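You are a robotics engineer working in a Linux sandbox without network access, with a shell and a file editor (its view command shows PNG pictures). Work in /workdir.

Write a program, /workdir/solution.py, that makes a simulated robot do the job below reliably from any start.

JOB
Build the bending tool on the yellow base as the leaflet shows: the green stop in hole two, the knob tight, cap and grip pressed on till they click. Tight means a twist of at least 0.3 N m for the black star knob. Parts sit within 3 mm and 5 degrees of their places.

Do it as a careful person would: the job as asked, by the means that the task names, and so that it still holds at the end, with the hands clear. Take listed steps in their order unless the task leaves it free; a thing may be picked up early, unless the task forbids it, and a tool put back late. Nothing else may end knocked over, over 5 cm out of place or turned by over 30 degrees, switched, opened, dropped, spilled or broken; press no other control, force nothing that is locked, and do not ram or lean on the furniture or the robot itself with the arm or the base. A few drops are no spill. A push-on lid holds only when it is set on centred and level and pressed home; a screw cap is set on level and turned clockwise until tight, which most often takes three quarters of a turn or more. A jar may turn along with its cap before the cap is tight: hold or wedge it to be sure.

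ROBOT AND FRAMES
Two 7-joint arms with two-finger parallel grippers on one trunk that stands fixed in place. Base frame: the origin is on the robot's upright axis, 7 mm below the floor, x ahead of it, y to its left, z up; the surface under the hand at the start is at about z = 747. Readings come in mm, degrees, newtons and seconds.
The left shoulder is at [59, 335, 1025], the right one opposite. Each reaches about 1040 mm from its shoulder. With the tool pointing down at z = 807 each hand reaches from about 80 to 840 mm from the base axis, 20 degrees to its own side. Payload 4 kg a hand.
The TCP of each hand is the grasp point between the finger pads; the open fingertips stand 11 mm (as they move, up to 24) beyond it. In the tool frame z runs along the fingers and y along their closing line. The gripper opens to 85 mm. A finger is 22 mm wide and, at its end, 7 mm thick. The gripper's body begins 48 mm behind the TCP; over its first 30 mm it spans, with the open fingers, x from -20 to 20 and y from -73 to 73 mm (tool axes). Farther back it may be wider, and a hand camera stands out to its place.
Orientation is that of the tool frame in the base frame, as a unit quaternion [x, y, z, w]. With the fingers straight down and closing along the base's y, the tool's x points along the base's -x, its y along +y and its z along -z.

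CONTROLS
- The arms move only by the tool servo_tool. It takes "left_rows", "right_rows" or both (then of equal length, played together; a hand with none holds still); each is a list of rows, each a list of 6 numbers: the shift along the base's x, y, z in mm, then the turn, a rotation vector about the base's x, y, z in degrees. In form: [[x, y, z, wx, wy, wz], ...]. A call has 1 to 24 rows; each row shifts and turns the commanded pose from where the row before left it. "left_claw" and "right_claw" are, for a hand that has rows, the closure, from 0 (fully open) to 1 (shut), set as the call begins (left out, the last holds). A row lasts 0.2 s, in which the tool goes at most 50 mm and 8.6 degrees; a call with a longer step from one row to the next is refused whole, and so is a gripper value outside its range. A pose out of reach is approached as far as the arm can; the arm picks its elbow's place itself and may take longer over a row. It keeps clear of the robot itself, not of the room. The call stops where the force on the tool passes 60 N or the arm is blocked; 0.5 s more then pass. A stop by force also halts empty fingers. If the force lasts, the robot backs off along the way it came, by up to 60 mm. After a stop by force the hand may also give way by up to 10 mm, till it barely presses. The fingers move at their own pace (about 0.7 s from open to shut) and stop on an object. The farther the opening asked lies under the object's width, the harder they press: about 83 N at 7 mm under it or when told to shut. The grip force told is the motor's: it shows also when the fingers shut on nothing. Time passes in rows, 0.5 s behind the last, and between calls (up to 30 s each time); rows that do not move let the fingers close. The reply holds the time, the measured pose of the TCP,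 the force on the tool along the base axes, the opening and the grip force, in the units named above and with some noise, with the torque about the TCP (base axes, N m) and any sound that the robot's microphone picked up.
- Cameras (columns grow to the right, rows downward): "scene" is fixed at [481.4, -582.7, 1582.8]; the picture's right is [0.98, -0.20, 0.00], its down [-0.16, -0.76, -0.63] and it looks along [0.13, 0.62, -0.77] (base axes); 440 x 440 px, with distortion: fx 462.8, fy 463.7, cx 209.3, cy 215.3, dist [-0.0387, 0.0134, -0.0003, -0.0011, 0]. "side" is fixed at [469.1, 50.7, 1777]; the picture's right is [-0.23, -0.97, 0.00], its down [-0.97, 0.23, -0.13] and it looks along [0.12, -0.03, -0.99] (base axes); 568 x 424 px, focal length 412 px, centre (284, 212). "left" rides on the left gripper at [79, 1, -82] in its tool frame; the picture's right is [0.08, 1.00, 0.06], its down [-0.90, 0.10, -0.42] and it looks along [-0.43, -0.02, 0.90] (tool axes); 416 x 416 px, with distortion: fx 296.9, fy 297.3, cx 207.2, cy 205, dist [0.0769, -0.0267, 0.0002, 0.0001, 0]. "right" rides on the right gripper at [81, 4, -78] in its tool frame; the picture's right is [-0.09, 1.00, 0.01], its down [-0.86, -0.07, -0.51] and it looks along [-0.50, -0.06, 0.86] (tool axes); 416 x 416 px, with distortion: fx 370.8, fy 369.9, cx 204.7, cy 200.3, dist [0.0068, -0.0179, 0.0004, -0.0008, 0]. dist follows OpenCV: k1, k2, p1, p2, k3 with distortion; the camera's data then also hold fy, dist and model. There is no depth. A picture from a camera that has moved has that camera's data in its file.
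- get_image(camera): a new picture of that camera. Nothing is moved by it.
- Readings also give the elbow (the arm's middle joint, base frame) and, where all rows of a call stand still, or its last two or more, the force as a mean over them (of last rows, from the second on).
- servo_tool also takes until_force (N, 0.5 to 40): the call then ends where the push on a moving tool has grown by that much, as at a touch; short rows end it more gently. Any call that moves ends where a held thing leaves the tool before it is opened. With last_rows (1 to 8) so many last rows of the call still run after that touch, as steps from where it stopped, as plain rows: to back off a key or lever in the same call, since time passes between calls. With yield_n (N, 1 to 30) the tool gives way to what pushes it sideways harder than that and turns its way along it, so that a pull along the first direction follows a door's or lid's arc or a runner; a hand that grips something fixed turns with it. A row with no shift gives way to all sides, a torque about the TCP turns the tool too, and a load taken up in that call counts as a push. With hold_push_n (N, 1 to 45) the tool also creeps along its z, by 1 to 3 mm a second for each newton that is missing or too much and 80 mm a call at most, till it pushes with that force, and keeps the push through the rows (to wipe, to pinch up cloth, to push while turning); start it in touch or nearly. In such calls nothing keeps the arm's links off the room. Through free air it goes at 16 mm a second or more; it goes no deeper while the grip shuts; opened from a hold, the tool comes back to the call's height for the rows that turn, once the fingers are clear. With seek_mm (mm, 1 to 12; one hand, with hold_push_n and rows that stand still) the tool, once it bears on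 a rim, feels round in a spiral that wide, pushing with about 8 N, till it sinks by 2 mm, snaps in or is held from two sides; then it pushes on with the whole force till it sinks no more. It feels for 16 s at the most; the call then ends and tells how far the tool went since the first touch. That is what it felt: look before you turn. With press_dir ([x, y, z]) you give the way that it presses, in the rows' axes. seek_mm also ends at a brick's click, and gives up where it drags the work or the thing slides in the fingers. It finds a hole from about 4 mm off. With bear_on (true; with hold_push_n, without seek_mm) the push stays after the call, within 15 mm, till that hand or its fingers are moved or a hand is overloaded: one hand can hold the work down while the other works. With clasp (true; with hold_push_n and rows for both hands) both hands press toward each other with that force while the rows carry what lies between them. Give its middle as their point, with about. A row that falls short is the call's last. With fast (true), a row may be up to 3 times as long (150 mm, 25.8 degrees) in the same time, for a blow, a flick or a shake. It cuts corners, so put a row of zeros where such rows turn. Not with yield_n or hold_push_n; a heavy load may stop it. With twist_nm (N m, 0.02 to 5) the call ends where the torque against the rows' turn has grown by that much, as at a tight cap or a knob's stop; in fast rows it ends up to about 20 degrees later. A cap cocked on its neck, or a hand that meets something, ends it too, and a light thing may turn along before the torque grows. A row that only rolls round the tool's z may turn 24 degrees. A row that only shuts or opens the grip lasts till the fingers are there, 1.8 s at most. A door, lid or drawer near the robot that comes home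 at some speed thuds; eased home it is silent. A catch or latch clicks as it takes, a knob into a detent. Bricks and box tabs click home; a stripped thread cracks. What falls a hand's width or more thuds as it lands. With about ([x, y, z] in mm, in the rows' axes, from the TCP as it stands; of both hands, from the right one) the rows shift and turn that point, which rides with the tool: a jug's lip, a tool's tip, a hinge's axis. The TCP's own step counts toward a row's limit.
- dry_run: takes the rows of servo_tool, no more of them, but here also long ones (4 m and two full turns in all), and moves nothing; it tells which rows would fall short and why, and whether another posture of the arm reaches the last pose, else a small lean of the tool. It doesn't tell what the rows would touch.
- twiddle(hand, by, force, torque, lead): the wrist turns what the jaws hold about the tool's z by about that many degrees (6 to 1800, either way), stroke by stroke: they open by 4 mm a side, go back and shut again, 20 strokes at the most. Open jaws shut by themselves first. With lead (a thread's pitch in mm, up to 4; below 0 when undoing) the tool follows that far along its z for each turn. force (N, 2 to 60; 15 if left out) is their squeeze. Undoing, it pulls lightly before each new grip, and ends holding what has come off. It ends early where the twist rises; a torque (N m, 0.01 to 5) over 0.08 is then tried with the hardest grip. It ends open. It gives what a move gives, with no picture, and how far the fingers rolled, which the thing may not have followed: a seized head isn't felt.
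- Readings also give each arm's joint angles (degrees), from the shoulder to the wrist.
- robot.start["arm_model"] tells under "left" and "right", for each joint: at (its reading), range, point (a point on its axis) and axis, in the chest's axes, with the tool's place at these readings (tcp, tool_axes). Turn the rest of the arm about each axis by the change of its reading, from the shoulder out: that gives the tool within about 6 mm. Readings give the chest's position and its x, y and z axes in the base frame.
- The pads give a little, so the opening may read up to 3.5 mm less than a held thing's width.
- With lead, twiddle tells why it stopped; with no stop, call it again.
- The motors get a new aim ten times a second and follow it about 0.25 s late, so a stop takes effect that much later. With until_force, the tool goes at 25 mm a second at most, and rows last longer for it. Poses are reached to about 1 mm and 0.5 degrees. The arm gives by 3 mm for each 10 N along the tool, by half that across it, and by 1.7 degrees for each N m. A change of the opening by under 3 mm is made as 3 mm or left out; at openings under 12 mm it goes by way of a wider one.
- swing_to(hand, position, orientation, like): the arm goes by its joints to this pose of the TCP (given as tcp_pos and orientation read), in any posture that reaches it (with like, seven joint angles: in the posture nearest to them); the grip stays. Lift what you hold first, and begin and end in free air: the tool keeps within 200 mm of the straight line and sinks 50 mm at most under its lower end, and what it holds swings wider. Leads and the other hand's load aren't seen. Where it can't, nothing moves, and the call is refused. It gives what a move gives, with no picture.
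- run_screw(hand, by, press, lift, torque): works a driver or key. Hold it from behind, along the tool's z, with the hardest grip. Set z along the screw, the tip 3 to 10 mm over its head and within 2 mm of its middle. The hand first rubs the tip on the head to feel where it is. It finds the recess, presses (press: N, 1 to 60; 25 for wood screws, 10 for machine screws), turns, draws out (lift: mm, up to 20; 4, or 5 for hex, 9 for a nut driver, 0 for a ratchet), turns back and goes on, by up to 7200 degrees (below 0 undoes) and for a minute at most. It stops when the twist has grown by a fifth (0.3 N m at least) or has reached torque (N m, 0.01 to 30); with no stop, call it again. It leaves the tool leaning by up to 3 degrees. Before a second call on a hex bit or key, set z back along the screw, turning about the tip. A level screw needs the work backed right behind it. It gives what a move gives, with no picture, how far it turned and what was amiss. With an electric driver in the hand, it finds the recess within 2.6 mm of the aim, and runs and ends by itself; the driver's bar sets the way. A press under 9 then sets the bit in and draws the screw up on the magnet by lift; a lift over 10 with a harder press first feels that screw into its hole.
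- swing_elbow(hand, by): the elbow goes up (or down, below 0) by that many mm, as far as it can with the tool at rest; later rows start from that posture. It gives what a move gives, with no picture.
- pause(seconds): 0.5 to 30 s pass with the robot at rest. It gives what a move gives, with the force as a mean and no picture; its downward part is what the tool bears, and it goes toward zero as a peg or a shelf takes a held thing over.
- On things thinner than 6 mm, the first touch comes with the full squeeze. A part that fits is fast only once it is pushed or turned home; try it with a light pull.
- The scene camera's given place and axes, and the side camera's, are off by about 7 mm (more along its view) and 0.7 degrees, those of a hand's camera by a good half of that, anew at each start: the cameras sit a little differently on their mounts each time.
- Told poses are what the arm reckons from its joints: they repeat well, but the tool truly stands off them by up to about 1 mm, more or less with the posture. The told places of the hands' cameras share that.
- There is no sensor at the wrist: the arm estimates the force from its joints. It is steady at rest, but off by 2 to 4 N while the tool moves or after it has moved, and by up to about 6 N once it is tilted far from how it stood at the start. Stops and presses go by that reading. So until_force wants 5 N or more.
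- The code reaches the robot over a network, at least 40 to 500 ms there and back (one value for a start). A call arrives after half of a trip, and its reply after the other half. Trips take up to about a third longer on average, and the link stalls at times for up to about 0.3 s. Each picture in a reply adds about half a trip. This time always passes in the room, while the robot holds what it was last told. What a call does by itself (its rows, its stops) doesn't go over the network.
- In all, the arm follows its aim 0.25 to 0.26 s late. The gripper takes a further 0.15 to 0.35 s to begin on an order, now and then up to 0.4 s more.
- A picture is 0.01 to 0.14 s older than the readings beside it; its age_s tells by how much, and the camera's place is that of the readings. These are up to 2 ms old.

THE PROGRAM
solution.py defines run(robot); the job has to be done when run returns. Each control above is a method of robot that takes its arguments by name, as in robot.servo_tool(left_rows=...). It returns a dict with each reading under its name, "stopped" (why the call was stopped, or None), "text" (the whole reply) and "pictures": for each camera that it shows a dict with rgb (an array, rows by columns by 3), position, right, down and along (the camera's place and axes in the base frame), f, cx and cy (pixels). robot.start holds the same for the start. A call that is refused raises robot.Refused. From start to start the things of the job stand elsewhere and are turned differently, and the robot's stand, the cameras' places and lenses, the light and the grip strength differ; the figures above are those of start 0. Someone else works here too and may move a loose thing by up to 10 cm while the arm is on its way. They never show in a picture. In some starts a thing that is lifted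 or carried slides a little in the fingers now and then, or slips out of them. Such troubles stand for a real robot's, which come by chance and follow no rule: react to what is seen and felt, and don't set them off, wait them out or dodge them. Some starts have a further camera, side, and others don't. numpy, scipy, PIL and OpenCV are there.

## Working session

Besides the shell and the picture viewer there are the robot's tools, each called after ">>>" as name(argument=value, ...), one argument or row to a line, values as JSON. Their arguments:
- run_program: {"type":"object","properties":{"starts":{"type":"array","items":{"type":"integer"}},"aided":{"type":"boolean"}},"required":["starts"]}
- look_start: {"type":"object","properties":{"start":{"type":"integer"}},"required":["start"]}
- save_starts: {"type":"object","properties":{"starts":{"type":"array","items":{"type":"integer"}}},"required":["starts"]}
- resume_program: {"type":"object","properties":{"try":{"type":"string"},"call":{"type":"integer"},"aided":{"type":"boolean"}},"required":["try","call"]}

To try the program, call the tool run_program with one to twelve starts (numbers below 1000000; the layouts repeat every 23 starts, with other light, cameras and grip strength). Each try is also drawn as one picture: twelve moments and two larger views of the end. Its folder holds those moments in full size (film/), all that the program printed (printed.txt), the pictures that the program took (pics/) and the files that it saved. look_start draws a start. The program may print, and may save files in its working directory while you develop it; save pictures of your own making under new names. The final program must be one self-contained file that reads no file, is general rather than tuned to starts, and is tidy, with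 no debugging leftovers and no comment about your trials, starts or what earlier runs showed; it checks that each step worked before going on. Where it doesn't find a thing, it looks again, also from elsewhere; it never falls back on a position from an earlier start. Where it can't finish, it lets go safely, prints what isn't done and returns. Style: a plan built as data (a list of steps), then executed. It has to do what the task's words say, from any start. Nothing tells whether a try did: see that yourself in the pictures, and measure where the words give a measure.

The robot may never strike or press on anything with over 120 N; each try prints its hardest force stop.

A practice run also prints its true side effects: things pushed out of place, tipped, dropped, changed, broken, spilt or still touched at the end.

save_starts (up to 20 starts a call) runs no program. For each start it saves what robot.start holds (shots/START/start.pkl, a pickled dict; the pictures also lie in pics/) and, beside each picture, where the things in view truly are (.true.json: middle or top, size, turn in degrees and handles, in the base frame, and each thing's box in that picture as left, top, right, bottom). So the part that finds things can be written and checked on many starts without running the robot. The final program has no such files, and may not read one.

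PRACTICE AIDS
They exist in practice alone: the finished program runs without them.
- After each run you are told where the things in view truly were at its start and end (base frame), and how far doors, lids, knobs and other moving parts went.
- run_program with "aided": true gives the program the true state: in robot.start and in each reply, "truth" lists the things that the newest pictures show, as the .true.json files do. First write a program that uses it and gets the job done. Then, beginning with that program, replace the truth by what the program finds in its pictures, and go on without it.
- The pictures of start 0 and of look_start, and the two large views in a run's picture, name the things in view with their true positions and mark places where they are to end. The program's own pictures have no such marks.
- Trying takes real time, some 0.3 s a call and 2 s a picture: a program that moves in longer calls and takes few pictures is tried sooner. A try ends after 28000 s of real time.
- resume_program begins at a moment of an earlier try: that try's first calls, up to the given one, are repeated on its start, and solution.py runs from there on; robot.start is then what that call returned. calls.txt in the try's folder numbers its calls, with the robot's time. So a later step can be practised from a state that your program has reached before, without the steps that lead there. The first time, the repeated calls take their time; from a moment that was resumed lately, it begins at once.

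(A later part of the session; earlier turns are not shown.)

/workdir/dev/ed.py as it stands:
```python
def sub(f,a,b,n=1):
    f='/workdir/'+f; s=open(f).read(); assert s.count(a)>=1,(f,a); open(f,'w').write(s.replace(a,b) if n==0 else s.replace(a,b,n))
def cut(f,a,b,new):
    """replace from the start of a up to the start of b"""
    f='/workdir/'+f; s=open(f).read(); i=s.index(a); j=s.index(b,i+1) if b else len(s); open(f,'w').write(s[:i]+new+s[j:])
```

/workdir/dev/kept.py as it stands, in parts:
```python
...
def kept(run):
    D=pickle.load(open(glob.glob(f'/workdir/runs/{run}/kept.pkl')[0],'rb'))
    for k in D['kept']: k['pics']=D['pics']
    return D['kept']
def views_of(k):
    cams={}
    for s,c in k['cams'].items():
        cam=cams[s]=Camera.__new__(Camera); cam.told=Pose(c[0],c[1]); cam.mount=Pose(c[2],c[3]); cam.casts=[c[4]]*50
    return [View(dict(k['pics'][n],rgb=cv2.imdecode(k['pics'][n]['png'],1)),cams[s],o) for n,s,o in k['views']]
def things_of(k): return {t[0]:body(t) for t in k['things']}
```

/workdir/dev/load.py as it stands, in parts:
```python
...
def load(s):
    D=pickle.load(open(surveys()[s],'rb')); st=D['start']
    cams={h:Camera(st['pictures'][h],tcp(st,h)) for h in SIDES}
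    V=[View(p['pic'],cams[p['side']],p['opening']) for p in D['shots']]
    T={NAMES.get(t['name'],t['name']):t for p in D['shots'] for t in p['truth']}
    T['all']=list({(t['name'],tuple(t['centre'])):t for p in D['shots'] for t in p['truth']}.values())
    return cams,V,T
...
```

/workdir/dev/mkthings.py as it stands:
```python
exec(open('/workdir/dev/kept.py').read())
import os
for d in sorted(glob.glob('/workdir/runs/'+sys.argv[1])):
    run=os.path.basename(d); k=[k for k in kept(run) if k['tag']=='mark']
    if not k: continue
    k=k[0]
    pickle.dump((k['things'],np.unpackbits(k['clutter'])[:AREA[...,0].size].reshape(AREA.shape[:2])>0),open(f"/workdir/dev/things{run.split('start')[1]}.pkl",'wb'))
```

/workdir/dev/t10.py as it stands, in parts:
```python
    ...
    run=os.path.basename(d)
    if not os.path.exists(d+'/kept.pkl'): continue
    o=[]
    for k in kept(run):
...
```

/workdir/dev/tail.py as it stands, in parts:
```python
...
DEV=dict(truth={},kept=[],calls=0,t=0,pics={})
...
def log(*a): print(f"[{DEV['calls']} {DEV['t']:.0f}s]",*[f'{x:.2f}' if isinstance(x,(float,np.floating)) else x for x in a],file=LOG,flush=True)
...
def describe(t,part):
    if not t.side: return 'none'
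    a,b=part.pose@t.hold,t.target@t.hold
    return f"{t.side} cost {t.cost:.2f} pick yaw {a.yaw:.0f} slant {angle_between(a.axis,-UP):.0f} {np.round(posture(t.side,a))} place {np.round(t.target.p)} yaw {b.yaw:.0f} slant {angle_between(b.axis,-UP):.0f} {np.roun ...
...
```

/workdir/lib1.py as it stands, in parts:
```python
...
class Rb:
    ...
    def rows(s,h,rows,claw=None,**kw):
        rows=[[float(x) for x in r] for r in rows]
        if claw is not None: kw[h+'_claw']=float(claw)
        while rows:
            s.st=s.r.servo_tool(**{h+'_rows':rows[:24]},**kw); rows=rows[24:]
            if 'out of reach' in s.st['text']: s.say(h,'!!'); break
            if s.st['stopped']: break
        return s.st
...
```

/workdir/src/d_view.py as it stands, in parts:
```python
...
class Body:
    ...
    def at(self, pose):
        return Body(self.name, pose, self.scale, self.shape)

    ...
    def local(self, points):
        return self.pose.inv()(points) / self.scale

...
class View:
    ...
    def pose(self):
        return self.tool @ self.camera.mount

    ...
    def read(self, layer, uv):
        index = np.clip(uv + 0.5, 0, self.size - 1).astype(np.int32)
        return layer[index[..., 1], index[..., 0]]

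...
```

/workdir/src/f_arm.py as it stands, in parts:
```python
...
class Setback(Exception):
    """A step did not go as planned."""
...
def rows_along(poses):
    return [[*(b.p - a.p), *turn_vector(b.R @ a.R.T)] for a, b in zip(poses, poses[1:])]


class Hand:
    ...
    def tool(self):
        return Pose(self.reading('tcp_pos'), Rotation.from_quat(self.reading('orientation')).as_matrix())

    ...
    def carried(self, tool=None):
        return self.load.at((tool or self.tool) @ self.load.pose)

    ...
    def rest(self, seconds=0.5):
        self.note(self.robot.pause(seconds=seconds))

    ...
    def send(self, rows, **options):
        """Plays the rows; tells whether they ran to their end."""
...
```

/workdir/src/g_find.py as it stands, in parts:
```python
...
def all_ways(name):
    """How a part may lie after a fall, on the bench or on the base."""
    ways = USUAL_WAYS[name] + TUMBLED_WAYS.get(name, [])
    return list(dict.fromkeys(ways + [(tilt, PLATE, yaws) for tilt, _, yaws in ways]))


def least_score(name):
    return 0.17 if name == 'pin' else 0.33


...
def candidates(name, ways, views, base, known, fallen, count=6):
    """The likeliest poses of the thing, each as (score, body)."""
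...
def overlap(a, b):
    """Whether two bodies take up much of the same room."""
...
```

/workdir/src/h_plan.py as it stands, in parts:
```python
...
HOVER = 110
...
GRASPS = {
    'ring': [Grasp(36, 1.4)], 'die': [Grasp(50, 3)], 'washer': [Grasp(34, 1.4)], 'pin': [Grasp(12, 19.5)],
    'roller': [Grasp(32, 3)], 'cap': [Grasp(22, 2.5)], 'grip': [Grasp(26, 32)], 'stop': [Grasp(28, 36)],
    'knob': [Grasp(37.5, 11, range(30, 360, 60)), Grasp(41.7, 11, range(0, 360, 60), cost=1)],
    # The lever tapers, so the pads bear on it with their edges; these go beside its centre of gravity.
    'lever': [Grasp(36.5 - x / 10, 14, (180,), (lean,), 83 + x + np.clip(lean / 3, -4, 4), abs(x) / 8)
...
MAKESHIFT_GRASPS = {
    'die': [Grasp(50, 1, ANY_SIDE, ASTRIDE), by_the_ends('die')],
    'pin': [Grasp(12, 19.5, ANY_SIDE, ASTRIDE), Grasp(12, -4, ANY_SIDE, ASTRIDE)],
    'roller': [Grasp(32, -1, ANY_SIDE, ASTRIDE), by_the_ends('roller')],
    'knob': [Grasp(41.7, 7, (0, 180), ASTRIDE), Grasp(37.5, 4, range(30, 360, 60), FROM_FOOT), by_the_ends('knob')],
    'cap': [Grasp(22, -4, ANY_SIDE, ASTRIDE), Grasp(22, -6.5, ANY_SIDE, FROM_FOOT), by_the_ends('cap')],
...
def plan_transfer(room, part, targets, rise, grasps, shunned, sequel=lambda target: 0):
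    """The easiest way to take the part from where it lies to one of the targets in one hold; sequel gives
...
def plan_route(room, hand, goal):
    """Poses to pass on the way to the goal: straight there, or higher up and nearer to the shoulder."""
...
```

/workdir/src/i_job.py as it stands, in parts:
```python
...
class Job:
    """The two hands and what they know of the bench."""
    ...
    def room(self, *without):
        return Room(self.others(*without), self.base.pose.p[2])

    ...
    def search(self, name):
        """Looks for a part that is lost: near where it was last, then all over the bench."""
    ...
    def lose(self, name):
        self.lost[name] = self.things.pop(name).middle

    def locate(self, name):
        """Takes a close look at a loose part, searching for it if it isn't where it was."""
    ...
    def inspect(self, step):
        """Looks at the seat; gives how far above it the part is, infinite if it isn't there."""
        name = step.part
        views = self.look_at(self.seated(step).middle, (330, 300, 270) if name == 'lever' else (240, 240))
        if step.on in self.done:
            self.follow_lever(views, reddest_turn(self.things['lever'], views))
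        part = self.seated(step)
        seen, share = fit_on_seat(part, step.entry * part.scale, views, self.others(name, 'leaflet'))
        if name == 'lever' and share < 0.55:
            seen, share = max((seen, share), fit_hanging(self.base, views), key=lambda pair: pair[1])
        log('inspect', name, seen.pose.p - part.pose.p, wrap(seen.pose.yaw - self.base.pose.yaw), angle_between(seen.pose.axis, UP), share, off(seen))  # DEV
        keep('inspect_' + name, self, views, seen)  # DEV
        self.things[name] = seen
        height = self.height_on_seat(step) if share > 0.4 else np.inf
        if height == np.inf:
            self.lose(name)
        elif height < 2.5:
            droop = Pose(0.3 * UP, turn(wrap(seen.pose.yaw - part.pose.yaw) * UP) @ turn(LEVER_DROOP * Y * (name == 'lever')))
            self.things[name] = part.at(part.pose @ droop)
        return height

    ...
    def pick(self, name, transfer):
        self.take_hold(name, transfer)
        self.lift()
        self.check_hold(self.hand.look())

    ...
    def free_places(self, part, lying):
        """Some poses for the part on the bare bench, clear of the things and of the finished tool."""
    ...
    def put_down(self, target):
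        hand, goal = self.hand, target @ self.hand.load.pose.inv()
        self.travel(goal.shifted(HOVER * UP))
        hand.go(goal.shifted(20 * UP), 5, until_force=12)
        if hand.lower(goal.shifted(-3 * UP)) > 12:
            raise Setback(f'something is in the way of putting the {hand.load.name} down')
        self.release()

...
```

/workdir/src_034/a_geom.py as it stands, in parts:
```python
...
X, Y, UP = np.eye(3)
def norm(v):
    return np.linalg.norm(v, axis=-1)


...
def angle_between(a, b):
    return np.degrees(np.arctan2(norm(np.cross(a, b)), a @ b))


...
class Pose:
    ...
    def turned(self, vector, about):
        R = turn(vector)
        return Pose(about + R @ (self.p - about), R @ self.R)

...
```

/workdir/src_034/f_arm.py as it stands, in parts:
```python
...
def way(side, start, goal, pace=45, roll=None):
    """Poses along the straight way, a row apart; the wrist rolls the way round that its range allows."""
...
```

View /workdir/pics/m.png

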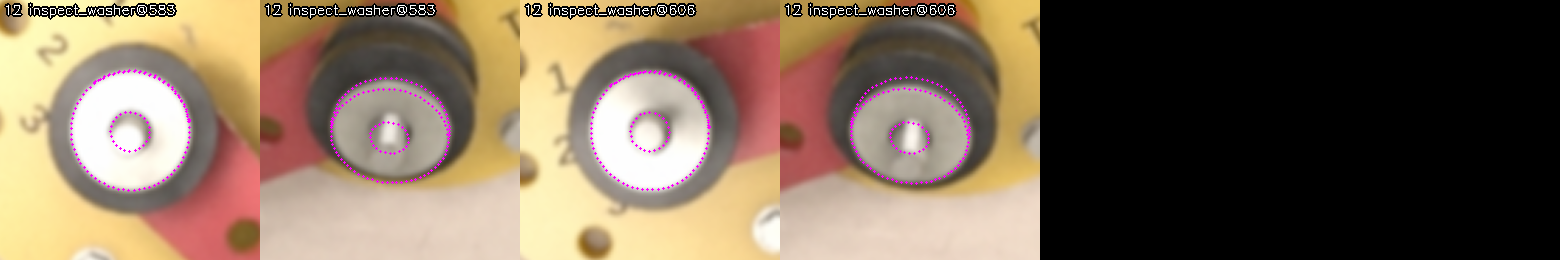

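```bash
cd /workdir && export OMP_NUM_THREADS=1; python - <<'E'
exec(open('/workdir/dev/ed.py').read())
sub('src/i_job.py',"(330, 300, 270) if name == 'lever' else (240, 240))","(330, 300, 270) if name == 'lever' else (240, 240, 240))")
sub('dev/mkthings.py',"    run=os.path.basename(d);","    if not os.path.exists(d+'/kept.pkl'): continue\n    run=os.path.basename(d);")
E
python dev/mkthings.py '03[234]_*'
cat > dev/x_drop.py <<'E'


# fault injection: lets go of parts on the way, or lays them on their side first
_travel,_bring,_jinit=Job.travel,Job.bring,Job.__init__
FAULTS={}
def _ji(self,robot):
    _jinit(self,robot)
    rng=DEV['rng']=np.random.default_rng(int(abs(robot.start['left_tcp_pos'][0]*10+robot.start['right_tcp_pos'][1]*1000)))
    names=['ring','lever','die','washer','knob','pin','roller','cap','grip','stop']
    for n in rng.choice(names,6,replace=False,p=np.array([1,1,1,1,1.6,1.6,1.2,2,1.2,1])/12.6):
        FAULTS[str(n)]=str(rng.choice({'die':['drop','lie'],'knob':['drop','lie','flip'],'pin':['drop','lie'],'roller':['drop','lie'],'cap':['drop','lie','flip']}.get(n,['drop'])))
    log('FAULTS',FAULTS)
def _tr(self,goal):
    h=self.hand
    if h.load and FAULTS.get(h.load.name)=='drop' and DEV.get('inserting'):
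        del FAULTS[h.load.name]; route=plan_route(self.room(),h,goal)
        poses=[h.aim]+[p for a,b in zip([h.aim]+route,route) for p in way(h.side,a,b,20)[1:]]
        far=[i for i,p in enumerate(poses) if norm((h.carried(p).middle-h.carried(goal).middle)[:2])>70]
        k=int(DEV['rng'].uniform(0.3,1)*max(far,default=0)); rows=rows_along(poses)
        if k>3: h.send(rows[:k-3])
        h.send(rows[max(k-3,0):k+1],**{h.side+'_claw':float(max(0,1-(h.opening+14)/85))}); h.rest(1)
        log('INJECT drop',h.load.name,h.tool.p); raise Setback('injected')
    _travel(self,goal)
_insert=Job.insert
def _in(self,step,target):
    DEV['inserting']=True
    try: _insert(self,step,target)
    finally: DEV['inserting']=False
def _br(self,step):
    n=step.part; mode=FAULTS.get(n)
    if mode in('lie','flip'):
        del FAULTS[n]
        for stage in range(1+(mode=='flip')):
            self.locate(n); part=self.things[n]; places=self.free_places(part,stage==0)
            if stage: places=[p.turned(180*Y,part.at(p).middle) for p in places]
            t=plan_transfer(self.room(n),part,places,HOVER,GRASPS[n]+MAKESHIFT_GRASPS[n],[])
            log('INJECT',mode,stage,n,describe(t,part))
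            if not t.side: break
            self.pick(n,t); self.put_down(t.target); self.lose(n)
        raise Setback('injected')
    _bring(self,step)
Job.travel,Job.bring,Job.__init__,Job.insert=_tr,_br,_ji,_in
E
./build.sh "dev/tail.py dev/x_drop.py"
cat > dev/t_search.py <<'E'
# replays the searches of runs
exec(open('/workdir/dev/kept.py').read())
import os,re
for d in sorted(sum((glob.glob('/workdir/runs/'+a) for a in sys.argv[2:]),[])):
    run=os.path.basename(d)
    for k in kept(run):
        if k['tag'].startswith('search_') and re.search(sys.argv[1],f"{k['tag']}@{k['call']}"):
            n=k['tag'][7:]; V=views_of(k); T=things_of(k); t0=time.time(); t=k['truth'][n]
            C=sorted(candidates(n,all_ways(n),V,T['base'],list(T.values()),True),key=lambda c:-c[0])
            C=[c for c in C if not any(overlap(c[1],o) for o in T.values())][:3]
            q=T['base'].local(t['centre'])
            print(run[-7:],n,k['call'],len(V),f"true tilt {t['tilt']} r {norm(q[:2]):.0f} z {q[2]:.0f} |",*[f"{s:.2f} d{norm(b.middle-t['centre']):.0f} t{angle_between(b.pose.axis,UP):.0f} |" for s,b in C],f'{time.time()-t0:.0f}s',flush=True)
E
python dev/t_search.py . '034_start12' '034_start17' > /tmp/a & python dev/t_search.py . 034_start7 034_start22 '033_start1[89]' 032_start14 > /tmp/b; wait; cat /tmp/a /tmp/b
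```

```text
start12 lever 258 4 true tilt 14 r 299 z 28 | 0.71 d1 t14 | 0.28 d26 t22 | 0.27 d5 t13 | 3s
start12 die 491 4 true tilt 0 r 123 z 12 | 0.71 d1 t0 | 0.20 d12 t90 | 0.18 d12 t90 | 1s
start12 roller 930 4 true tilt 90 r 105 z 16 | 0.32 d0 t90 | 0.14 d3 t90 | 0.14 d4 t0 | 2s
start12 roller 987 18 true tilt 90 r 105 z 16 | 0.34 d1 t90 | 0.17 d9 t0 | 0.13 d24 t90 | 6s
start17 ring 133 4 true tilt 0 r 265 z 7 | 0.74 d0 t0 | 0.50 d8 t0 | 0.23 d26 t0 | 2s
start17 stop 818 4 true tilt 90 r 117 z 14 | 0.63 d0 t90 | 0.54 d13 t90 | 0.14 d21 t90 | 1s
start14 grip 175 4 true tilt 90 r 288 z 13 | 0.66 d0 t90 | 0.22 d206 t169 | 0.21 d4 t90 | 2s
start14 die 321 4 true tilt 0 r 206 z 12 | 0.72 d0 t0 | 0.25 d218 t128 | 0.24 d16 t0 | 2s
start22 die 280 4 true tilt 0 r 192 z 12 | 0.66 d1 t0 | 0.42 d7 t0 | 0.18 d11 t90 | 3s
_start7 ring 131 4 true tilt 0 r 134 z 4 | 0.70 d1 t0 | 0.37 d6 t0 | 0.21 d109 t0 | 2s
```

```bash
cd /workdir && export OMP_NUM_THREADS=1; python - <<'E'
exec(open('/workdir/dev/ed.py').read())
sub('src/g_find.py',"    return 0.17 if name == 'pin' else 0.33","    return {'pin': 0.17, 'roller': 0.25}.get(name, 0.33)")
E
./build.sh "dev/tail.py dev/x_drop.py"; python -m pyflakes solution.py 2>&1 | head; (python dev/t4.py 22 15 16 17 18 19 20 21 0 1 2 > /tmp/t4a 2>&1 &) ; (python dev/t4.py 3 4 5 6 7 8 9 10 11 12 13 14 > /tmp/t4b 2>&1 &) ; sleep 100; cat /tmp/t4a /tmp/t4b | cut -c1-300
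```

```text
python3.13: No module named pyflakes
[0 0s] aside grip inf right cost 3.26 pick yaw -62 slant 0 [654.  28.  17.  64. -91.] place [459. -80. 758.] yaw 150 slant 15 [411.  50.  57.  36.  58.]
22 grip left cost 2.26 pick yaw -120 slant 30 [664.  23.  39.  84. -42.] place [ 595. -205.  796.] yaw 11 slant 60 [648.  22.  84.  72. 119.] 0.2s
22 ring l 0.7/12 | lever r 2.2/30 | [683, 549] | (push l 16 0.1) | die l 0.2/12 | washer r 0.1/0 | knob r 0.0/0 | (stroke l 180 0) | pin l 1.0/24 | roller r 0.3/0 | cap r 0.2/0 | grip l 2.3/60 | stop l 0.2/12 32s
15 lever left cost 5.62 pick yaw 109 slant 24 [681.  21.   3.  51. 121.] place [635. 127. 761.] yaw 93 slant 30 [587.  35.  20.  44.  91.] 0.0s
[0 0s] aside grip 3.32 left cost 2.40 pick yaw -31 slant 0 [462.  47.  26.  36.  17.] place [465.  88. 747.] yaw -120 slant 0 [480.  46.  25.  38. -63.]
15 grip left cost 2.26 pick yaw -120 slant 30 [522.  37.  48.  63. -31.] place [643. -38. 783.] yaw 48 slant 60 [703.  12.  72.  94. 119.] 0.2s
15 ring l 0.5/0 | lever l 5.6/30 | [716, 605] | (push l 16 0.1) | die l 0.2/0 | washer l 0.1/0 | knob l 0.4/12 | (stroke l 180 0) | pin l 0.1/0 | roller r 0.4/12 | cap l 1.0/0 | grip l 2.3/60 | stop l 0.2/0 26s
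[0 0s] aside pin inf right cost 0.28 pick yaw -12 slant 0 [615.  35.  18.  59. -44.] place [ 566. -118.  747.] yaw -30 slant 0 [556.  42.  19.  51. -68.]
[0 0s] aside lever 4.22 right cost 2.91 pick yaw 163 slant 24 [611.  34.  45.  44. 116.] place [508.  54. 748.] yaw 128 slant 24 [427.  49.  56.  50.  23.]
16 grip left cost 2.31 pick yaw -139 slant 30 [445.  45.  70.  49. -41.] place [ 636. -164.  795.] yaw 15 slant 60 [648.  22.  84.  71. 119.] 0.2s
16 ring l 0.7/24 | aside r 2.9/24 [651, 420] [611.  34.  45.  44. 116.] turn -33 | lever r 0.1/0 | [498, 632] | (push l 16 0.1) | die r 0.2/12 | washer l 0.2/12 | knob r 0.3/12 | (stroke l 180 0) | pin r 0.2/0 | roller r 0.2/0 | cap r 0.2/0 | grip l 2.3/60 | stop l 0.2/0 33s
[0 0s] aside grip inf left cost 2.69 pick yaw -62 slant 0 [644.  28.  17.  61. -21.] place [411. -97. 745.] yaw -0 slant 0 [536.  40.  22.  45.  71.]
3 grip left cost 2.38 pick yaw 180 slant 30 [455.  42.  75.  45. -45.] place [620. -29. 785.] yaw -117 slant 60 [ 701.   13.   41.   89. -115.] 0.2s
3 ring l 0.9/24 | lever l 0.9/0 | [649, 617] | (push l 16 0.1) | die l 0.4/12 | washer l 0.1/0 | knob l 0.0/0 | (stroke l 180 0) | pin l 0.2/12 | roller l 0.2/12 | cap l 0.1/0 | grip l 2.4/60 | stop l 0.2/0 36s
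[0 0s] aside grip inf left cost 2.51 pick yaw -71 slant 0 [560.  39.  20.  49. -29.] place [571. -16. 752.] yaw -60 slant 0 [591.  35.  19.  53. -14.]
[0 0s] aside lever inf left cost 6.96 pick yaw 10 slant 40 [624.  27.  71.  37.  87.] place [417. 108. 741.] yaw 6 slant 40 [486.  38.  76.  57. 135.]
4 grip right cost 2.38 pick yaw 120 slant 42 [665.  19.  52.  86.  46.] place [655.   9. 788.] yaw 97 slant 48 [633.  28.  39.  60. 108.] 0.7s
4 ring l 0.6/0 | aside l 7.0/40 [693, 502] [624.  27.  71.  37.  87.] turn -0 | lever l 1.6/20 | [443, 603] | (push l 16 0.1) | die l 0.1/0 | washer l 0.1/0 | knob l 0.0/0 | (stroke l 180 0) | pin l 0.1/0 | roller l 0.2/0 | cap r 0.5/12 | grip r 2.4/48 | stop l 0.7/12 41s
[0 0s] aside die inf right cost 0.41 pick yaw -44 slant 0 [633.  30.  18.  60. -75.] place [ 565. -127.  739.] yaw 0 slant 0 [549.  40.  21.  47. -38.]
[0 0s] aside lever inf right cost 9.65 pick yaw 9 slant 24 [690.  22.  23.  48. -17.] place [377. 152. 740.] yaw 8 slant 24 [ 346.   53.  104.   27. -138.]
```

>>> run_program(
  starts=[22,35,23,25,26,27,28,29,31,32,34,36],
  aided=true,
)

```text
start 22: the program ran to its end; ended at 6645 s after 3708 calls; force stops 0; side effects: none; picture: runs/035_start22/film.png
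truly, at the start (base frame, mm): bar stop middle [760.0, 231.0, 778.0], turned -162.0 degrees; thrust ring middle [659.0, 225.0, 757.0], turned 44.0 degrees; bending lever middle [762.0, -125.0, 779.0], turned -108.0 degrees; forming die middle [733.0, 116.0, 757.0], turned -13.0 degrees; thick washer middle [516.0, 127.0, 756.0], turned -53.0 degrees; roller pin middle [842.0, 238.0, 768.0], turned 16.0 degrees; steel roller middle [552.0, -258.0, 755.0], turned -4.0 degrees; black star knob middle [492.0, 40.0, 757.0], turned 180.0 degrees; pin cap middle [468.0, -199.0, 752.0], turned 92.0 degrees; lever grip middle [669.0, -106.0, 758.0], turned 28.0 degrees; plain baluster middle [605.0, -422.0, 836.0], turned -57.0 degrees; twisted baluster middle [557.0, -454.0, 836.0], turned -57.0 degrees; plain baluster middle [508.0, -486.0, 836.0], turned -57.0 degrees; bar stand middle [557.0, -454.0, 760.0], turned -57.0 degrees; lever rest middle [766.0, -158.0, 754.0], turned -100.0 degrees
truly, at the end (base frame, mm): bar stop middle [760.0, 231.0, 778.0], turned -162.0 degrees; thrust ring middle [608.0, -33.0, 769.0], turned -38.0 degrees; bending lever middle [602.0, -115.0, 802.0], turned -94.0 degrees; forming die middle [608.0, -33.0, 806.0], turned -72.0 degrees; thick washer middle [608.0, -32.0, 821.0], turned 178.0 degrees; roller pin middle [743.0, 71.0, 754.0], turned -20.0 degrees; steel roller middle [552.0, -258.0, 755.0], turned -4.0 degrees; black star knob middle [608.0, -33.0, 836.0], turned 42.0 degrees; pin cap middle [468.0, -199.0, 752.0], turned 92.0 degrees; lever grip middle [389.0, -17.0, 758.0], turned 151.0 degrees; plain baluster middle [508.0, -486.0, 836.0], turned -57.0 degrees; twisted baluster middle [557.0, -454.0, 836.0],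 turned -57.0 degrees; plain baluster middle [605.0, -422.0, 836.0], turned -57.0 degrees; head rail middle [436.0, -686.0, 763.0], turned -48.0 degrees; rail rest middle [436.0, -686.0, 752.0], turned -48.0 degrees; bar stand middle [557.0, -454.0, 760.0], turned -57.0 degrees
the grip is no longer where it was
injected
injected
the pin could not be made out
the pin could not be made out
the pin could not be made out
the pin could not be made out
the pin could not be made out
the pin could not be made out
the pin could not be made out
Not done: fit the pin, fit the roller, press the cap, press the grip, fit the stop, straighten the lever

start 35: the program ran to its end; ended at 2377 s after 1460 calls; force stops 0; side effects: none; picture: runs/035_start35/film.png
truly, at the start (base frame, mm): bar stop middle [600.0, 257.0, 771.0], turned -41.0 degrees; thrust ring middle [821.0, 155.0, 750.0], turned -88.0 degrees; bending lever middle [783.0, -187.0, 772.0], turned -95.0 degrees; forming die middle [597.0, -88.0, 750.0], turned 115.0 degrees; thick washer middle [656.0, 149.0, 749.0], turned -70.0 degrees; roller pin middle [785.0, 49.0, 761.0], turned 21.0 degrees; steel roller middle [566.0, 150.0, 748.0], turned -77.0 degrees; black star knob middle [672.0, -184.0, 750.0], turned -81.0 degrees; pin cap middle [623.0, -191.0, 745.0], turned -144.0 degrees; lever grip middle [950.0, 191.0, 751.0], turned 143.0 degrees; pin holder middle [739.0, 152.0, 747.0], turned -88.0 degrees; plain baluster middle [589.0, -489.0, 830.0], turned -75.0 degrees; lever rest middle [764.0, -217.0, 747.0], turned -105.0 degrees
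truly, at the end (base frame, mm): bar stop middle [708.0, 13.0, 776.0], turned -43.0 degrees; thrust ring middle [708.0, -39.0, 761.0], turned -74.0 degrees; bending lever middle [693.0, -116.0, 793.0], turned -101.0 degrees; forming die middle [708.0, -39.0, 797.0], turned 102.0 degrees; thick washer middle [708.0, -39.0, 812.0], turned -32.0 degrees; roller pin middle [698.0, -87.0, 794.0], turned 83.0 degrees; steel roller middle [698.0, -88.0, 798.0], turned 158.0 degrees; black star knob middle [708.0, -39.0, 826.0], turned 152.0 degrees; pin cap middle [698.0, -88.0, 815.0], turned -90.0 degrees; lever grip middle [676.0, -201.0, 817.0], turned -97.0 degrees; plain baluster middle [589.0, -489.0, 830.0], turned -75.0 degrees; twisted baluster middle [645.0, -474.0, 830.0], turned -75.0 degrees; head rail middle [487.0, -699.0, 757.0], turned -66.0 degrees; rail rest middle [487.0, -699.0, 746.0], turned -66.0 degrees; plain baluster middle [701.0, -459.0, 830.0], turned -75.0 degrees; bar stand middle [645.0, -474.0, 754.0], turned -75.0 degrees
injected
injected
injected
injected
injected
injected
The bending tool is built.

start 23: the program ran to its end; ended at 1612 s after 741 calls; force stops 0; side effects: none; picture: runs/035_start23/film.png
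truly, at the start (base frame, mm): bar stop middle [656.0, 155.0, 781.0], turned 162.0 degrees; thrust ring middle [707.0, 258.0, 759.0], turned -24.0 degrees; bending lever middle [537.0, -74.0, 772.0], turned 124.0 degrees; forming die middle [841.0, -236.0, 759.0], turned 95.0 degrees; thick washer middle [533.0, 235.0, 758.0], turned 81.0 degrees; roller pin middle [464.0, 133.0, 770.0], turned -91.0 degrees; steel roller middle [707.0, 120.0, 757.0], turned -69.0 degrees; black star knob middle [737.0, -292.0, 759.0], turned -63.0 degrees; pin cap middle [678.0, -232.0, 754.0], turned -154.0 degrees; lever grip middle [562.0, 111.0, 760.0], turned -66.0 degrees; pin holder middle [620.0, 247.0, 755.0], turned -82.0 degrees
truly, at the end (base frame, mm): bar stop middle [656.0, 155.0, 781.0], turned 162.0 degrees; thrust ring middle [691.0, 4.0, 771.0], turned -29.0 degrees; bending lever middle [542.0, -187.0, 772.0], turned -101.0 degrees; forming die middle [841.0, -236.0, 759.0], turned 95.0 degrees; thick washer middle [533.0, 235.0, 758.0], turned 81.0 degrees; roller pin middle [464.0, 133.0, 770.0], turned -91.0 degrees; steel roller middle [707.0, 120.0, 757.0], turned -69.0 degrees; black star knob middle [737.0, -292.0, 759.0], turned -63.0 degrees; pin cap middle [678.0, -232.0, 754.0], turned -154.0 degrees; lever grip middle [562.0, 111.0, 760.0], turned -66.0 degrees; head rail middle [742.0, -661.0, 764.0], turned -86.0 degrees; rail rest middle [742.0, -661.0, 753.0], turned -86.0 degrees
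the right hand was stopped (stopped in row 24 (right hand): the arm was blocked; the commanded pose is now the measured one)
the right hand was stopped (stopped in row 24 (right hand): the arm was blocked; the commanded pose is now the measured one)
the right hand was stopped (stopped in row 16 (right hand): the arm was blocked; the commanded pose is now the measured one)
the right hand was stopped (stopped in row 15 (right hand): the arm was blocked; the commanded pose is now the measured one)
the right hand was stopped (stopped in row 24 (right hand): the arm was blocked; the commanded pose is now the measured one)
the right hand was stopped (stopped in row 24 (right hand): the arm was blocked; the commanded pose is now the measured one)
the lever does not sit on its seat
the right hand touched something
the left hand was stopped (stopped in row 16 (left hand): the arm was blocked; the commanded pose is now the measured one)
the left hand was stopped (stopped in row 24 (left hand): the arm was blocked; the commanded pose is now the measured one)
the right hand was stopped (stopped in row 14 (right hand): the arm was blocked; the commanded pose is now the measured one)
Not done: fit the lever, fit the die, fit the washer, screw the knob, fit the pin, fit the roller, press the cap, press the grip, fit the stop, straighten the lever

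start 25: the program ran to its end; ended at 1278 s after 747 calls; force stops 0; side effects: none; picture: runs/035_start25/film.png
truly, at the start (base frame, mm): bar stop middle [451.0, 63.0, 772.0], turned -120.0 degrees; thrust ring middle [669.0, 378.0, 751.0], turned -42.0 degrees; bending lever middle [661.0, -170.0, 764.0], turned -172.0 degrees; forming die middle [519.0, -124.0, 751.0], turned -4.0 degrees; thick washer middle [542.0, 276.0, 750.0], turned -45.0 degrees; roller pin middle [619.0, 171.0, 762.0], turned -24.0 degrees; steel roller middle [452.0, 273.0, 749.0], turned -133.0 degrees; black star knob middle [764.0, 326.0, 751.0], turned -56.0 degrees; pin cap middle [682.0, -227.0, 747.0], turned -83.0 degrees; lever grip middle [574.0, -52.0, 752.0], turned 83.0 degrees; plain baluster middle [622.0, -316.0, 831.0], turned -94.0 degrees; twisted baluster middle [680.0, -321.0, 831.0], turned -94.0 degrees; pin holder middle [605.0, 327.0, 748.0], turned -51.0 degrees; plain baluster middle [738.0, -325.0, 831.0], turned -94.0 degrees; bar stand middle [680.0, -321.0, 755.0], turned -94.0 degrees; lever rest middle [695.0, 57.0, 749.0], turned -91.0 degrees
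truly, at the end (base frame, mm): bar stop middle [451.0, 63.0, 772.0], turned -120.0 degrees; thrust ring middle [595.0, 71.0, 762.0], turned 37.0 degrees; bending lever middle [602.0, -6.0, 793.0], turned -84.0 degrees; forming die middle [595.0, 71.0, 798.0], turned 131.0 degrees; thick washer middle [595.0, 70.0, 812.0], turned -66.0 degrees; roller pin middle [619.0, 171.0, 762.0], turned -24.0 degrees; steel roller middle [452.0, 273.0, 749.0], turned -133.0 degrees; black star knob middle [556.0, -50.0, 751.0], turned 59.0 degrees; pin cap middle [682.0, -227.0, 747.0], turned -83.0 degrees; lever grip middle [420.0, -66.0, 752.0], turned 90.0 degrees; head rail middle [562.0, -624.0, 758.0], turned -43.0 degrees; rail rest middle [562.0, -624.0, 747.0], turned -43.0 degrees; plain baluster middle [622.0, -316.0, 831.0], turned -94.0 degrees; twisted baluster middle [680.0, -321.0, 831.0], turned -94.0 degrees; pin holder middle [605.0, 328.0, 748.0], turned -51.0 degrees
injected
injected
injected
the knob does not sit where a hand can turn it
neither hand can take the knob to its seat
neither hand can take the knob to its seat
neither hand can take the knob to its seat
neither hand can take the knob to its seat
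neither hand can take the knob to its seat
neither hand can take the knob to its seat
Not done: screw the knob, fit the pin, fit the roller, press the cap, press the grip, fit the stop, straighten the lever

start 26: the program ran to its end; ended at 2852 s after 1530 calls; force stops 0; side effects: none; picture: runs/035_start26/film.png
truly, at the start (base frame, mm): bar stop middle [556.0, 263.0, 767.0], turned -123.0 degrees; thrust ring middle [786.0, 395.0, 744.0], turned 13.0 degrees; bending lever middle [567.0, -94.0, 758.0], turned 159.0 degrees; forming die middle [679.0, 30.0, 744.0], turned -95.0 degrees; thick washer middle [602.0, 387.0, 743.0], turned 84.0 degrees; roller pin middle [424.0, 379.0, 756.0], turned 6.0 degrees; steel roller middle [415.0, 269.0, 741.0], turned 100.0 degrees; black star knob middle [496.0, 30.0, 744.0], turned 123.0 degrees; pin cap middle [414.0, -165.0, 738.0], turned 125.0 degrees; lever grip middle [603.0, -6.0, 745.0], turned 118.0 degrees; head rail middle [510.0, -515.0, 749.0], turned -130.0 degrees; rail rest middle [510.0, -515.0, 738.0], turned -130.0 degrees; plain baluster middle [597.0, -317.0, 822.0], turned -72.0 degrees; twisted baluster middle [652.0, -299.0, 822.0], turned -72.0 degrees; pin holder middle [694.0, 391.0, 740.0], turned -88.0 degrees; foot rail middle [762.0, -517.0, 743.0], turned -111.0 degrees
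truly, at the end (base frame, mm): bar stop middle [600.0, 210.0, 773.0], turned 118.0 degrees; thrust ring middle [612.0, 154.0, 756.0], turned 80.0 degrees; bending lever middle [616.0, 67.0, 792.0], turned -88.0 degrees; forming die middle [612.0, 154.0, 796.0], turned -82.0 degrees; thick washer middle [613.0, 154.0, 812.0], turned -18.0 degrees; roller pin middle [614.0, 99.0, 793.0], turned -124.0 degrees; steel roller middle [614.0, 99.0, 797.0], turned 12.0 degrees; black star knob middle [612.0, 154.0, 828.0], turned 64.0 degrees; pin cap middle [615.0, 99.0, 816.0], turned 22.0 degrees; lever grip middle [620.0, -30.0, 818.0], turned -32.0 degrees; head rail middle [510.0, -515.0, 749.0], turned -130.0 degrees; rail rest middle [510.0, -515.0, 738.0], turned -130.0 degrees; plain baluster middle [597.0, -317.0, 822.0], turned -72.0 degrees; twisted baluster middle [652.0, -299.0, 822.0], turned -72.0 degrees
injected
injected
injected
injected
the right hand was stopped (out of reach)
the right hand was stopped (out of reach)
the right hand was stopped (out of reach)
the right hand was stopped (out of reach)
the right hand was stopped (out of reach)
the right hand was stopped (out of reach)
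the right hand was stopped (out of reach)
injected
the right hand was stopped (stopped in row 6 (right hand): the held thing left the tool; the commanded pose is now the measured one)
injected
The bending tool is built.

start 27: the program ran to its end; ended at 2457 s after 1294 calls; force stops 0; side effects: none; picture: runs/035_start27/film.png
truly, at the start (base frame, mm): bar stop middle [695.0, 55.0, 772.0], turned -77.0 degrees; thrust ring middle [697.0, 426.0, 746.0], turned 64.0 degrees; bending lever middle [803.0, 175.0, 772.0], turned -80.0 degrees; forming die middle [532.0, -113.0, 751.0], turned 87.0 degrees; thick washer middle [541.0, 383.0, 750.0], turned 109.0 degrees; roller pin middle [596.0, 502.0, 762.0], turned 180.0 degrees; steel roller middle [496.0, 120.0, 749.0], turned 4.0 degrees; black star knob middle [510.0, 286.0, 751.0], turned -35.0 degrees; pin cap middle [645.0, -146.0, 746.0], turned 131.0 degrees; lever grip middle [556.0, 81.0, 752.0], turned 109.0 degrees; pin holder middle [623.0, 391.0, 747.0], turned -85.0 degrees; plain baluster middle [621.0, -288.0, 830.0], turned -73.0 degrees; twisted baluster middle [676.0, -271.0, 830.0], turned -73.0 degrees; plain baluster middle [732.0, -254.0, 830.0], turned -73.0 degrees; bar stand middle [676.0, -271.0, 754.0], turned -73.0 degrees; lever rest middle [793.0, 144.0, 748.0], turned -87.0 degrees
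truly, at the end (base frame, mm): bar stop middle [695.0, 55.0, 772.0], turned -77.0 degrees; thrust ring middle [635.0, 175.0, 762.0], turned -118.0 degrees; bending lever middle [643.0, 96.0, 794.0], turned -84.0 degrees; forming die middle [635.0, 175.0, 798.0], turned 51.0 degrees; thick washer middle [635.0, 175.0, 813.0], turned 91.0 degrees; roller pin middle [640.0, 125.0, 795.0], turned 15.0 degrees; steel roller middle [640.0, 125.0, 799.0], turned 12.0 degrees; black star knob middle [634.0, 175.0, 827.0], turned 107.0 degrees; pin cap middle [648.0, -95.0, 746.0], turned -92.0 degrees; lever grip middle [431.0, 29.0, 751.0], turned -27.0 degrees; head rail middle [664.0, -556.0, 757.0], turned -82.0 degrees; rail rest middle [664.0, -556.0, 746.0], turned -82.0 degrees; plain baluster middle [621.0, -288.0, 830.0], turned -73.0 degrees; pin holder middle [621.0, 390.0, 747.0], turned -85.0 degrees; twisted baluster middle [676.0, -271.0, 830.0], turned -73.0 degrees
injected
injected
injected
the knob is no longer where it was
the left hand was stopped (stopped in row 15 (left hand): the held thing left the tool; the commanded pose is now the measured one)
injected
injected
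neither hand can take the cap to its seat
neither hand can take the cap to its seat
neither hand can take the cap to its seat
neither hand can take the cap to its seat
neither hand can take the cap to its seat
neither hand can take the cap to its seat
neither hand can take the cap to its seat
Not done: press the cap, press the grip, fit the stop, straighten the lever

start 28: the program ran to its end; ended at 1791 s after 822 calls; force stops 0; side effects: none; picture: runs/035_start28/film.png
truly, at the start (base frame, mm): bar stop middle [696.0, 325.0, 775.0], turned 94.0 degrees; thrust ring middle [625.0, 279.0, 752.0], turned -127.0 degrees; bending lever middle [831.0, -26.0, 776.0], turned -81.0 degrees; forming die middle [646.0, -104.0, 752.0], turned 116.0 degrees; thick washer middle [445.0, 248.0, 751.0], turned 110.0 degrees; roller pin middle [492.0, 19.0, 764.0], turned -28.0 degrees; steel roller middle [720.0, 173.0, 750.0], turned -117.0 degrees; black star knob middle [736.0, -91.0, 752.0], turned -80.0 degrees; pin cap middle [688.0, -212.0, 747.0], turned -148.0 degrees; lever grip middle [465.0, -149.0, 753.0], turned 63.0 degrees; pin holder middle [535.0, 264.0, 748.0], turned -80.0 degrees; plain baluster middle [719.0, -365.0, 830.0], turned -101.0 degrees; twisted baluster middle [775.0, -377.0, 830.0], turned -101.0 degrees; lever rest middle [805.0, 21.0, 749.0], turned -74.0 degrees; bar stand middle [775.0, -377.0, 754.0], turned -101.0 degrees; plain baluster middle [832.0, -388.0, 830.0], turned -101.0 degrees
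truly, at the end (base frame, mm): bar stop middle [696.0, 325.0, 775.0], turned 94.0 degrees; thrust ring middle [647.0, 33.0, 764.0], turned 156.0 degrees; bending lever middle [657.0, -53.0, 799.0], turned -84.0 degrees; forming die middle [647.0, 33.0, 804.0], turned 125.0 degrees; thick washer middle [648.0, 33.0, 820.0], turned -150.0 degrees; roller pin middle [373.0, 29.0, 749.0], turned -21.0 degrees; steel roller middle [720.0, 173.0, 750.0], turned -117.0 degrees; black star knob middle [463.0, -255.0, 752.0], turned 77.0 degrees; pin cap middle [688.0, -212.0, 747.0], turned -148.0 degrees; lever grip middle [465.0, -149.0, 753.0], turned 63.0 degrees; head rail middle [610.0, -604.0, 757.0], turned -61.0 degrees; rail rest middle [610.0, -604.0, 747.0], turned -61.0 degrees; plain baluster middle [719.0, -365.0, 830.0], turned -101.0 degrees; pin holder middle [535.0, 264.0, 748.0], turned -80.0 degrees
the right hand was stopped (out of reach)
the right hand was stopped (out of reach)
injected
injected
the left hand was stopped (stopped in row 24 (left hand): the held thing left the tool; the commanded pose is now the measured one)
neither hand can take the knob to its seat
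neither hand can take the knob to its seat
neither hand can take the knob to its seat
neither hand can take the knob to its seat
neither hand can take the knob to its seat
neither hand can take the knob to its seat
neither hand can take the knob to its seat
Not done: screw the knob, fit the pin, fit the roller, press the cap, press the grip, fit the stop, straighten the lever

start 29: the program ran to its end; ended at 404 s after 179 calls; force stops 0; side effects: none; picture: runs/035_start29/film.png
truly, at the start (base frame, mm): bar stop middle [590.0, -99.0, 772.0], turned -142.0 degrees; thrust ring middle [679.0, 322.0, 746.0], turned -75.0 degrees; bending lever middle [787.0, -15.0, 771.0], turned -86.0 degrees; forming die middle [511.0, 70.0, 751.0], turned 150.0 degrees; thick washer middle [558.0, 202.0, 750.0], turned 134.0 degrees; roller pin middle [621.0, 233.0, 765.0], turned 29.0 degrees; steel roller middle [645.0, -291.0, 749.0], turned -66.0 degrees; black star knob middle [674.0, -129.0, 751.0], turned -162.0 degrees; pin cap middle [799.0, 330.0, 746.0], turned 80.0 degrees; lever grip middle [411.0, -36.0, 752.0], turned 47.0 degrees; pin holder middle [607.0, 269.0, 748.0], turned -36.0 degrees; plain baluster middle [661.0, -397.0, 831.0], turned -62.0 degrees; twisted baluster middle [712.0, -370.0, 831.0], turned -62.0 degrees
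truly, at the end (base frame, mm): bar stop middle [590.0, -99.0, 772.0], turned -142.0 degrees; thrust ring middle [679.0, 322.0, 746.0], turned -75.0 degrees; bending lever middle [787.0, -15.0, 771.0], turned -86.0 degrees; forming die middle [511.0, 70.0, 751.0], turned 150.0 degrees; thick washer middle [558.0, 202.0, 750.0], turned 134.0 degrees; roller pin middle [621.0, 233.0, 765.0], turned 29.0 degrees; steel roller middle [645.0, -291.0, 749.0], turned -66.0 degrees; black star knob middle [674.0, -129.0, 751.0], turned -162.0 degrees; pin cap middle [799.0, 330.0, 746.0], turned 80.0 degrees; lever grip middle [411.0, -36.0, 752.0], turned 47.0 degrees; head rail middle [553.0, -634.0, 757.0], turned -103.0 degrees; rail rest middle [553.0, -634.0, 746.0], turned -103.0 degrees; plain baluster middle [661.0, -397.0, 831.0], turned -62.0 degrees; twisted baluster middle [712.0, -370.0, 831.0], turned -62.0 degrees
neither hand can take the ring to its seat
neither hand can take the ring to its seat
neither hand can take the ring to its seat
neither hand can take the ring to its seat
neither hand can take the ring to its seat
neither hand can take the ring to its seat
neither hand can take the ring to its seat
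neither hand can take the ring to its seat
Not done: fit the ring, fit the lever, fit the die, fit the washer, screw the knob, fit the pin, fit the roller, press the cap, press the grip, fit the stop, straighten the lever

start 31: the program ran to its end; ended at 2779 s after 1119 calls; force stops 0; side effects: none; picture: runs/035_start31/film.png
truly, at the start (base frame, mm): bar stop middle [499.0, 19.0, 775.0], turned 80.0 degrees; thrust ring middle [785.0, 79.0, 754.0], turned -29.0 degrees; bending lever middle [768.0, -162.0, 776.0], turned -102.0 degrees; forming die middle [755.0, 183.0, 754.0], turned -55.0 degrees; thick washer middle [623.0, 74.0, 753.0], turned 89.0 degrees; roller pin middle [853.0, 182.0, 765.0], turned -150.0 degrees; steel roller middle [529.0, 227.0, 752.0], turned 174.0 degrees; black star knob middle [709.0, -408.0, 754.0], turned 86.0 degrees; pin cap middle [547.0, -238.0, 750.0], turned -157.0 degrees; lever grip middle [669.0, -268.0, 755.0], turned 45.0 degrees; plain baluster middle [590.0, -478.0, 834.0], turned -103.0 degrees; twisted baluster middle [646.0, -491.0, 834.0], turned -103.0 degrees; pin holder middle [704.0, 77.0, 751.0], turned -88.0 degrees; plain baluster middle [703.0, -504.0, 834.0], turned -103.0 degrees; bar stand middle [646.0, -491.0, 758.0], turned -103.0 degrees; lever rest middle [766.0, -214.0, 752.0], turned -104.0 degrees
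truly, at the end (base frame, mm): 
the grip is no longer where it was
injected
injected
injected
injected
neither hand can take the cap to its seat
neither hand can take the cap to its seat
neither hand can take the cap to its seat
neither hand can take the cap to its seat
neither hand can take the cap to its seat
neither hand can take the cap to its seat
neither hand can take the cap to its seat
Not done: press the cap, press the grip, fit the stop, straighten the lever

start 32: the program ran to its end; ended at 2574 s after 1347 calls; force stops 0; side effects: none; picture: runs/035_start32/film.png
truly, at the start (base frame, mm): bar stop middle [569.0, 536.0, 779.0], turned -60.0 degrees; thrust ring middle [671.0, 456.0, 757.0], turned -82.0 degrees; bending lever middle [575.0, 35.0, 770.0], turned -64.0 degrees; forming die middle [554.0, 322.0, 757.0], turned -55.0 degrees; thick washer middle [497.0, 450.0, 756.0], turned 80.0 degrees; roller pin middle [481.0, 311.0, 768.0], turned -178.0 degrees; steel roller middle [550.0, -113.0, 755.0], turned 179.0 degrees; black star knob middle [437.0, 216.0, 757.0], turned -138.0 degrees; pin cap middle [383.0, 6.0, 752.0], turned 81.0 degrees; lever grip middle [455.0, -107.0, 758.0], turned 48.0 degrees; pin holder middle [584.0, 453.0, 754.0], turned -88.0 degrees; plain baluster middle [599.0, -227.0, 836.0], turned -111.0 degrees; twisted baluster middle [653.0, -248.0, 836.0], turned -111.0 degrees
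truly, at the end (base frame, mm): bar stop middle [569.0, 536.0, 779.0], turned -60.0 degrees; thrust ring middle [612.0, 186.0, 769.0], turned -80.0 degrees; bending lever middle [618.0, 104.0, 802.0], turned -86.0 degrees; forming die middle [613.0, 187.0, 807.0], turned -146.0 degrees; thick washer middle [613.0, 186.0, 822.0], turned 19.0 degrees; roller pin middle [616.0, 135.0, 803.0], turned 27.0 degrees; steel roller middle [616.0, 135.0, 808.0], turned -161.0 degrees; black star knob middle [613.0, 187.0, 837.0], turned -172.0 degrees; pin cap middle [367.0, 465.0, 752.0], turned -157.0 degrees; lever grip middle [455.0, -107.0, 758.0], turned 48.0 degrees; head rail middle [579.0, -515.0, 763.0], turned -57.0 degrees; rail rest middle [579.0, -515.0, 752.0], turned -57.0 degrees; pin holder middle [584.0, 454.0, 754.0], turned -88.0 degrees; plain baluster middle [599.0, -227.0, 836.0], turned -111.0 degrees; twisted baluster middle [653.0, -248.0, 836.0], turned -111.0 degrees
injected
the ring is no longer where it was
the right hand was stopped (out of reach)
the right hand was stopped (out of reach)
the right hand was stopped (out of reach)
injected
injected
injected
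the right hand was stopped (out of reach)
neither hand can take the cap to its seat
neither hand can take the cap to its seat
neither hand can take the cap to its seat
neither hand can take the cap to its seat
neither hand can take the cap to its seat
neither hand can take the cap to its seat
Not done: press the cap, press the grip, fit the stop, straighten the lever

start 34: the program ran to its end; ended at 2301 s after 1260 calls; force stops 0; side effects: none; picture: runs/035_start34/film.png
truly, at the start (base frame, mm): bar stop middle [579.0, 316.0, 765.0], turned 110.0 degrees; thrust ring middle [691.0, 203.0, 742.0], turned -29.0 degrees; bending lever middle [760.0, 26.0, 766.0], turned -93.0 degrees; forming die middle [535.0, -157.0, 742.0], turned -174.0 degrees; thick washer middle [511.0, 201.0, 741.0], turned 113.0 degrees; roller pin middle [569.0, 98.0, 754.0], turned 129.0 degrees; steel roller middle [674.0, -185.0, 740.0], turned -50.0 degrees; black star knob middle [510.0, 72.0, 743.0], turned -67.0 degrees; pin cap middle [589.0, -348.0, 737.0], turned -89.0 degrees; lever grip middle [734.0, -225.0, 744.0], turned 99.0 degrees; pin holder middle [601.0, 202.0, 739.0], turned -89.0 degrees; lever rest middle [756.0, 21.0, 739.0], turned -100.0 degrees
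truly, at the end (base frame, mm): bar stop middle [579.0, 316.0, 765.0], turned 110.0 degrees; thrust ring middle [623.0, -18.0, 755.0], turned -25.0 degrees; bending lever middle [505.0, -23.0, 748.0], turned -93.0 degrees; forming die middle [535.0, -157.0, 742.0], turned -174.0 degrees; thick washer middle [511.0, 201.0, 741.0], turned 113.0 degrees; roller pin middle [569.0, 98.0, 754.0], turned 129.0 degrees; steel roller middle [686.0, -313.0, 740.0], turned 10.0 degrees; black star knob middle [550.0, 138.0, 747.0], turned -115.0 degrees; pin cap middle [589.0, -348.0, 737.0], turned -89.0 degrees; lever grip middle [589.0, -264.0, 744.0], turned 91.0 degrees; plain baluster middle [706.0, -476.0, 821.0], turned -58.0 degrees; twisted baluster middle [755.0, -445.0, 821.0], turned -58.0 degrees
injected
injected
the lever was not found
the lever was not found
the lever was not found
the lever was not found
the lever was not found
the lever was not found
the lever was not found
Not done: fit the lever, fit the die, fit the washer, screw the knob, fit the pin, fit the roller, press the cap, press the grip, fit the stop, straighten the lever

start 36: the program ran to its end; ended at 2650 s after 1091 calls; force stops 0; side effects: none; picture: runs/035_start36/film.png
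truly, at the start (base frame, mm): bar stop middle [436.0, 211.0, 781.0], turned -106.0 degrees; thrust ring middle [740.0, 67.0, 760.0], turned -136.0 degrees; bending lever middle [788.0, -118.0, 782.0], turned -98.0 degrees; forming die middle [513.0, -23.0, 760.0], turned -142.0 degrees; thick washer middle [623.0, 189.0, 759.0], turned 53.0 degrees; roller pin middle [714.0, 330.0, 771.0], turned 115.0 degrees; steel roller middle [403.0, -75.0, 758.0], turned 44.0 degrees; black star knob middle [813.0, 104.0, 760.0], turned -80.0 degrees; pin cap middle [573.0, -205.0, 756.0], turned 56.0 degrees; lever grip middle [636.0, -233.0, 761.0], turned 103.0 degrees; plain baluster middle [500.0, -381.0, 840.0], turned -101.0 degrees; twisted baluster middle [557.0, -393.0, 840.0], turned -101.0 degrees; plain baluster middle [614.0, -404.0, 840.0], turned -101.0 degrees; bar stand middle [557.0, -393.0, 764.0], turned -101.0 degrees; pin holder middle [682.0, 128.0, 757.0], turned -136.0 degrees
truly, at the end (base frame, mm): bar stop middle [436.0, 211.0, 781.0], turned -106.0 degrees; thrust ring middle [636.0, -28.0, 772.0], turned -161.0 degrees; bending lever middle [620.0, -107.0, 804.0], turned -101.0 degrees; forming die middle [636.0, -28.0, 809.0], turned -52.0 degrees; thick washer middle [636.0, -28.0, 823.0], turned -4.0 degrees; roller pin middle [720.0, 261.0, 758.0], turned 175.0 degrees; steel roller middle [403.0, -75.0, 758.0], turned 44.0 degrees; black star knob middle [636.0, -28.0, 838.0], turned 34.0 degrees; pin cap middle [573.0, -205.0, 756.0], turned 56.0 degrees; lever grip middle [388.0, 19.0, 761.0], turned 151.0 degrees; plain baluster middle [500.0, -381.0, 840.0], turned -101.0 degrees; twisted baluster middle [557.0, -393.0, 840.0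], turned -101.0 degrees; plain baluster middle [614.0, -404.0, 840.0], turned -101.0 degrees; head rail middle [426.0, -733.0, 767.0], turned -101.0 degrees; rail rest middle [426.0, -733.0, 756.0], turned -101.0 degrees; bar stand middle [557.0, -393.0, 764.0], turned -101.0 degrees
injected
injected
the washer is no longer where it was
injected
injected
neither hand can take the pin to its seat
neither hand can take the pin to its seat
neither hand can take the pin to its seat
neither hand can take the pin to its seat
neither hand can take the pin to its seat
neither hand can take the pin to its seat
neither hand can take the pin to its seat
Not done: fit the pin, fit the roller, press the cap, press the grip, fit the stop, straighten the lever
```

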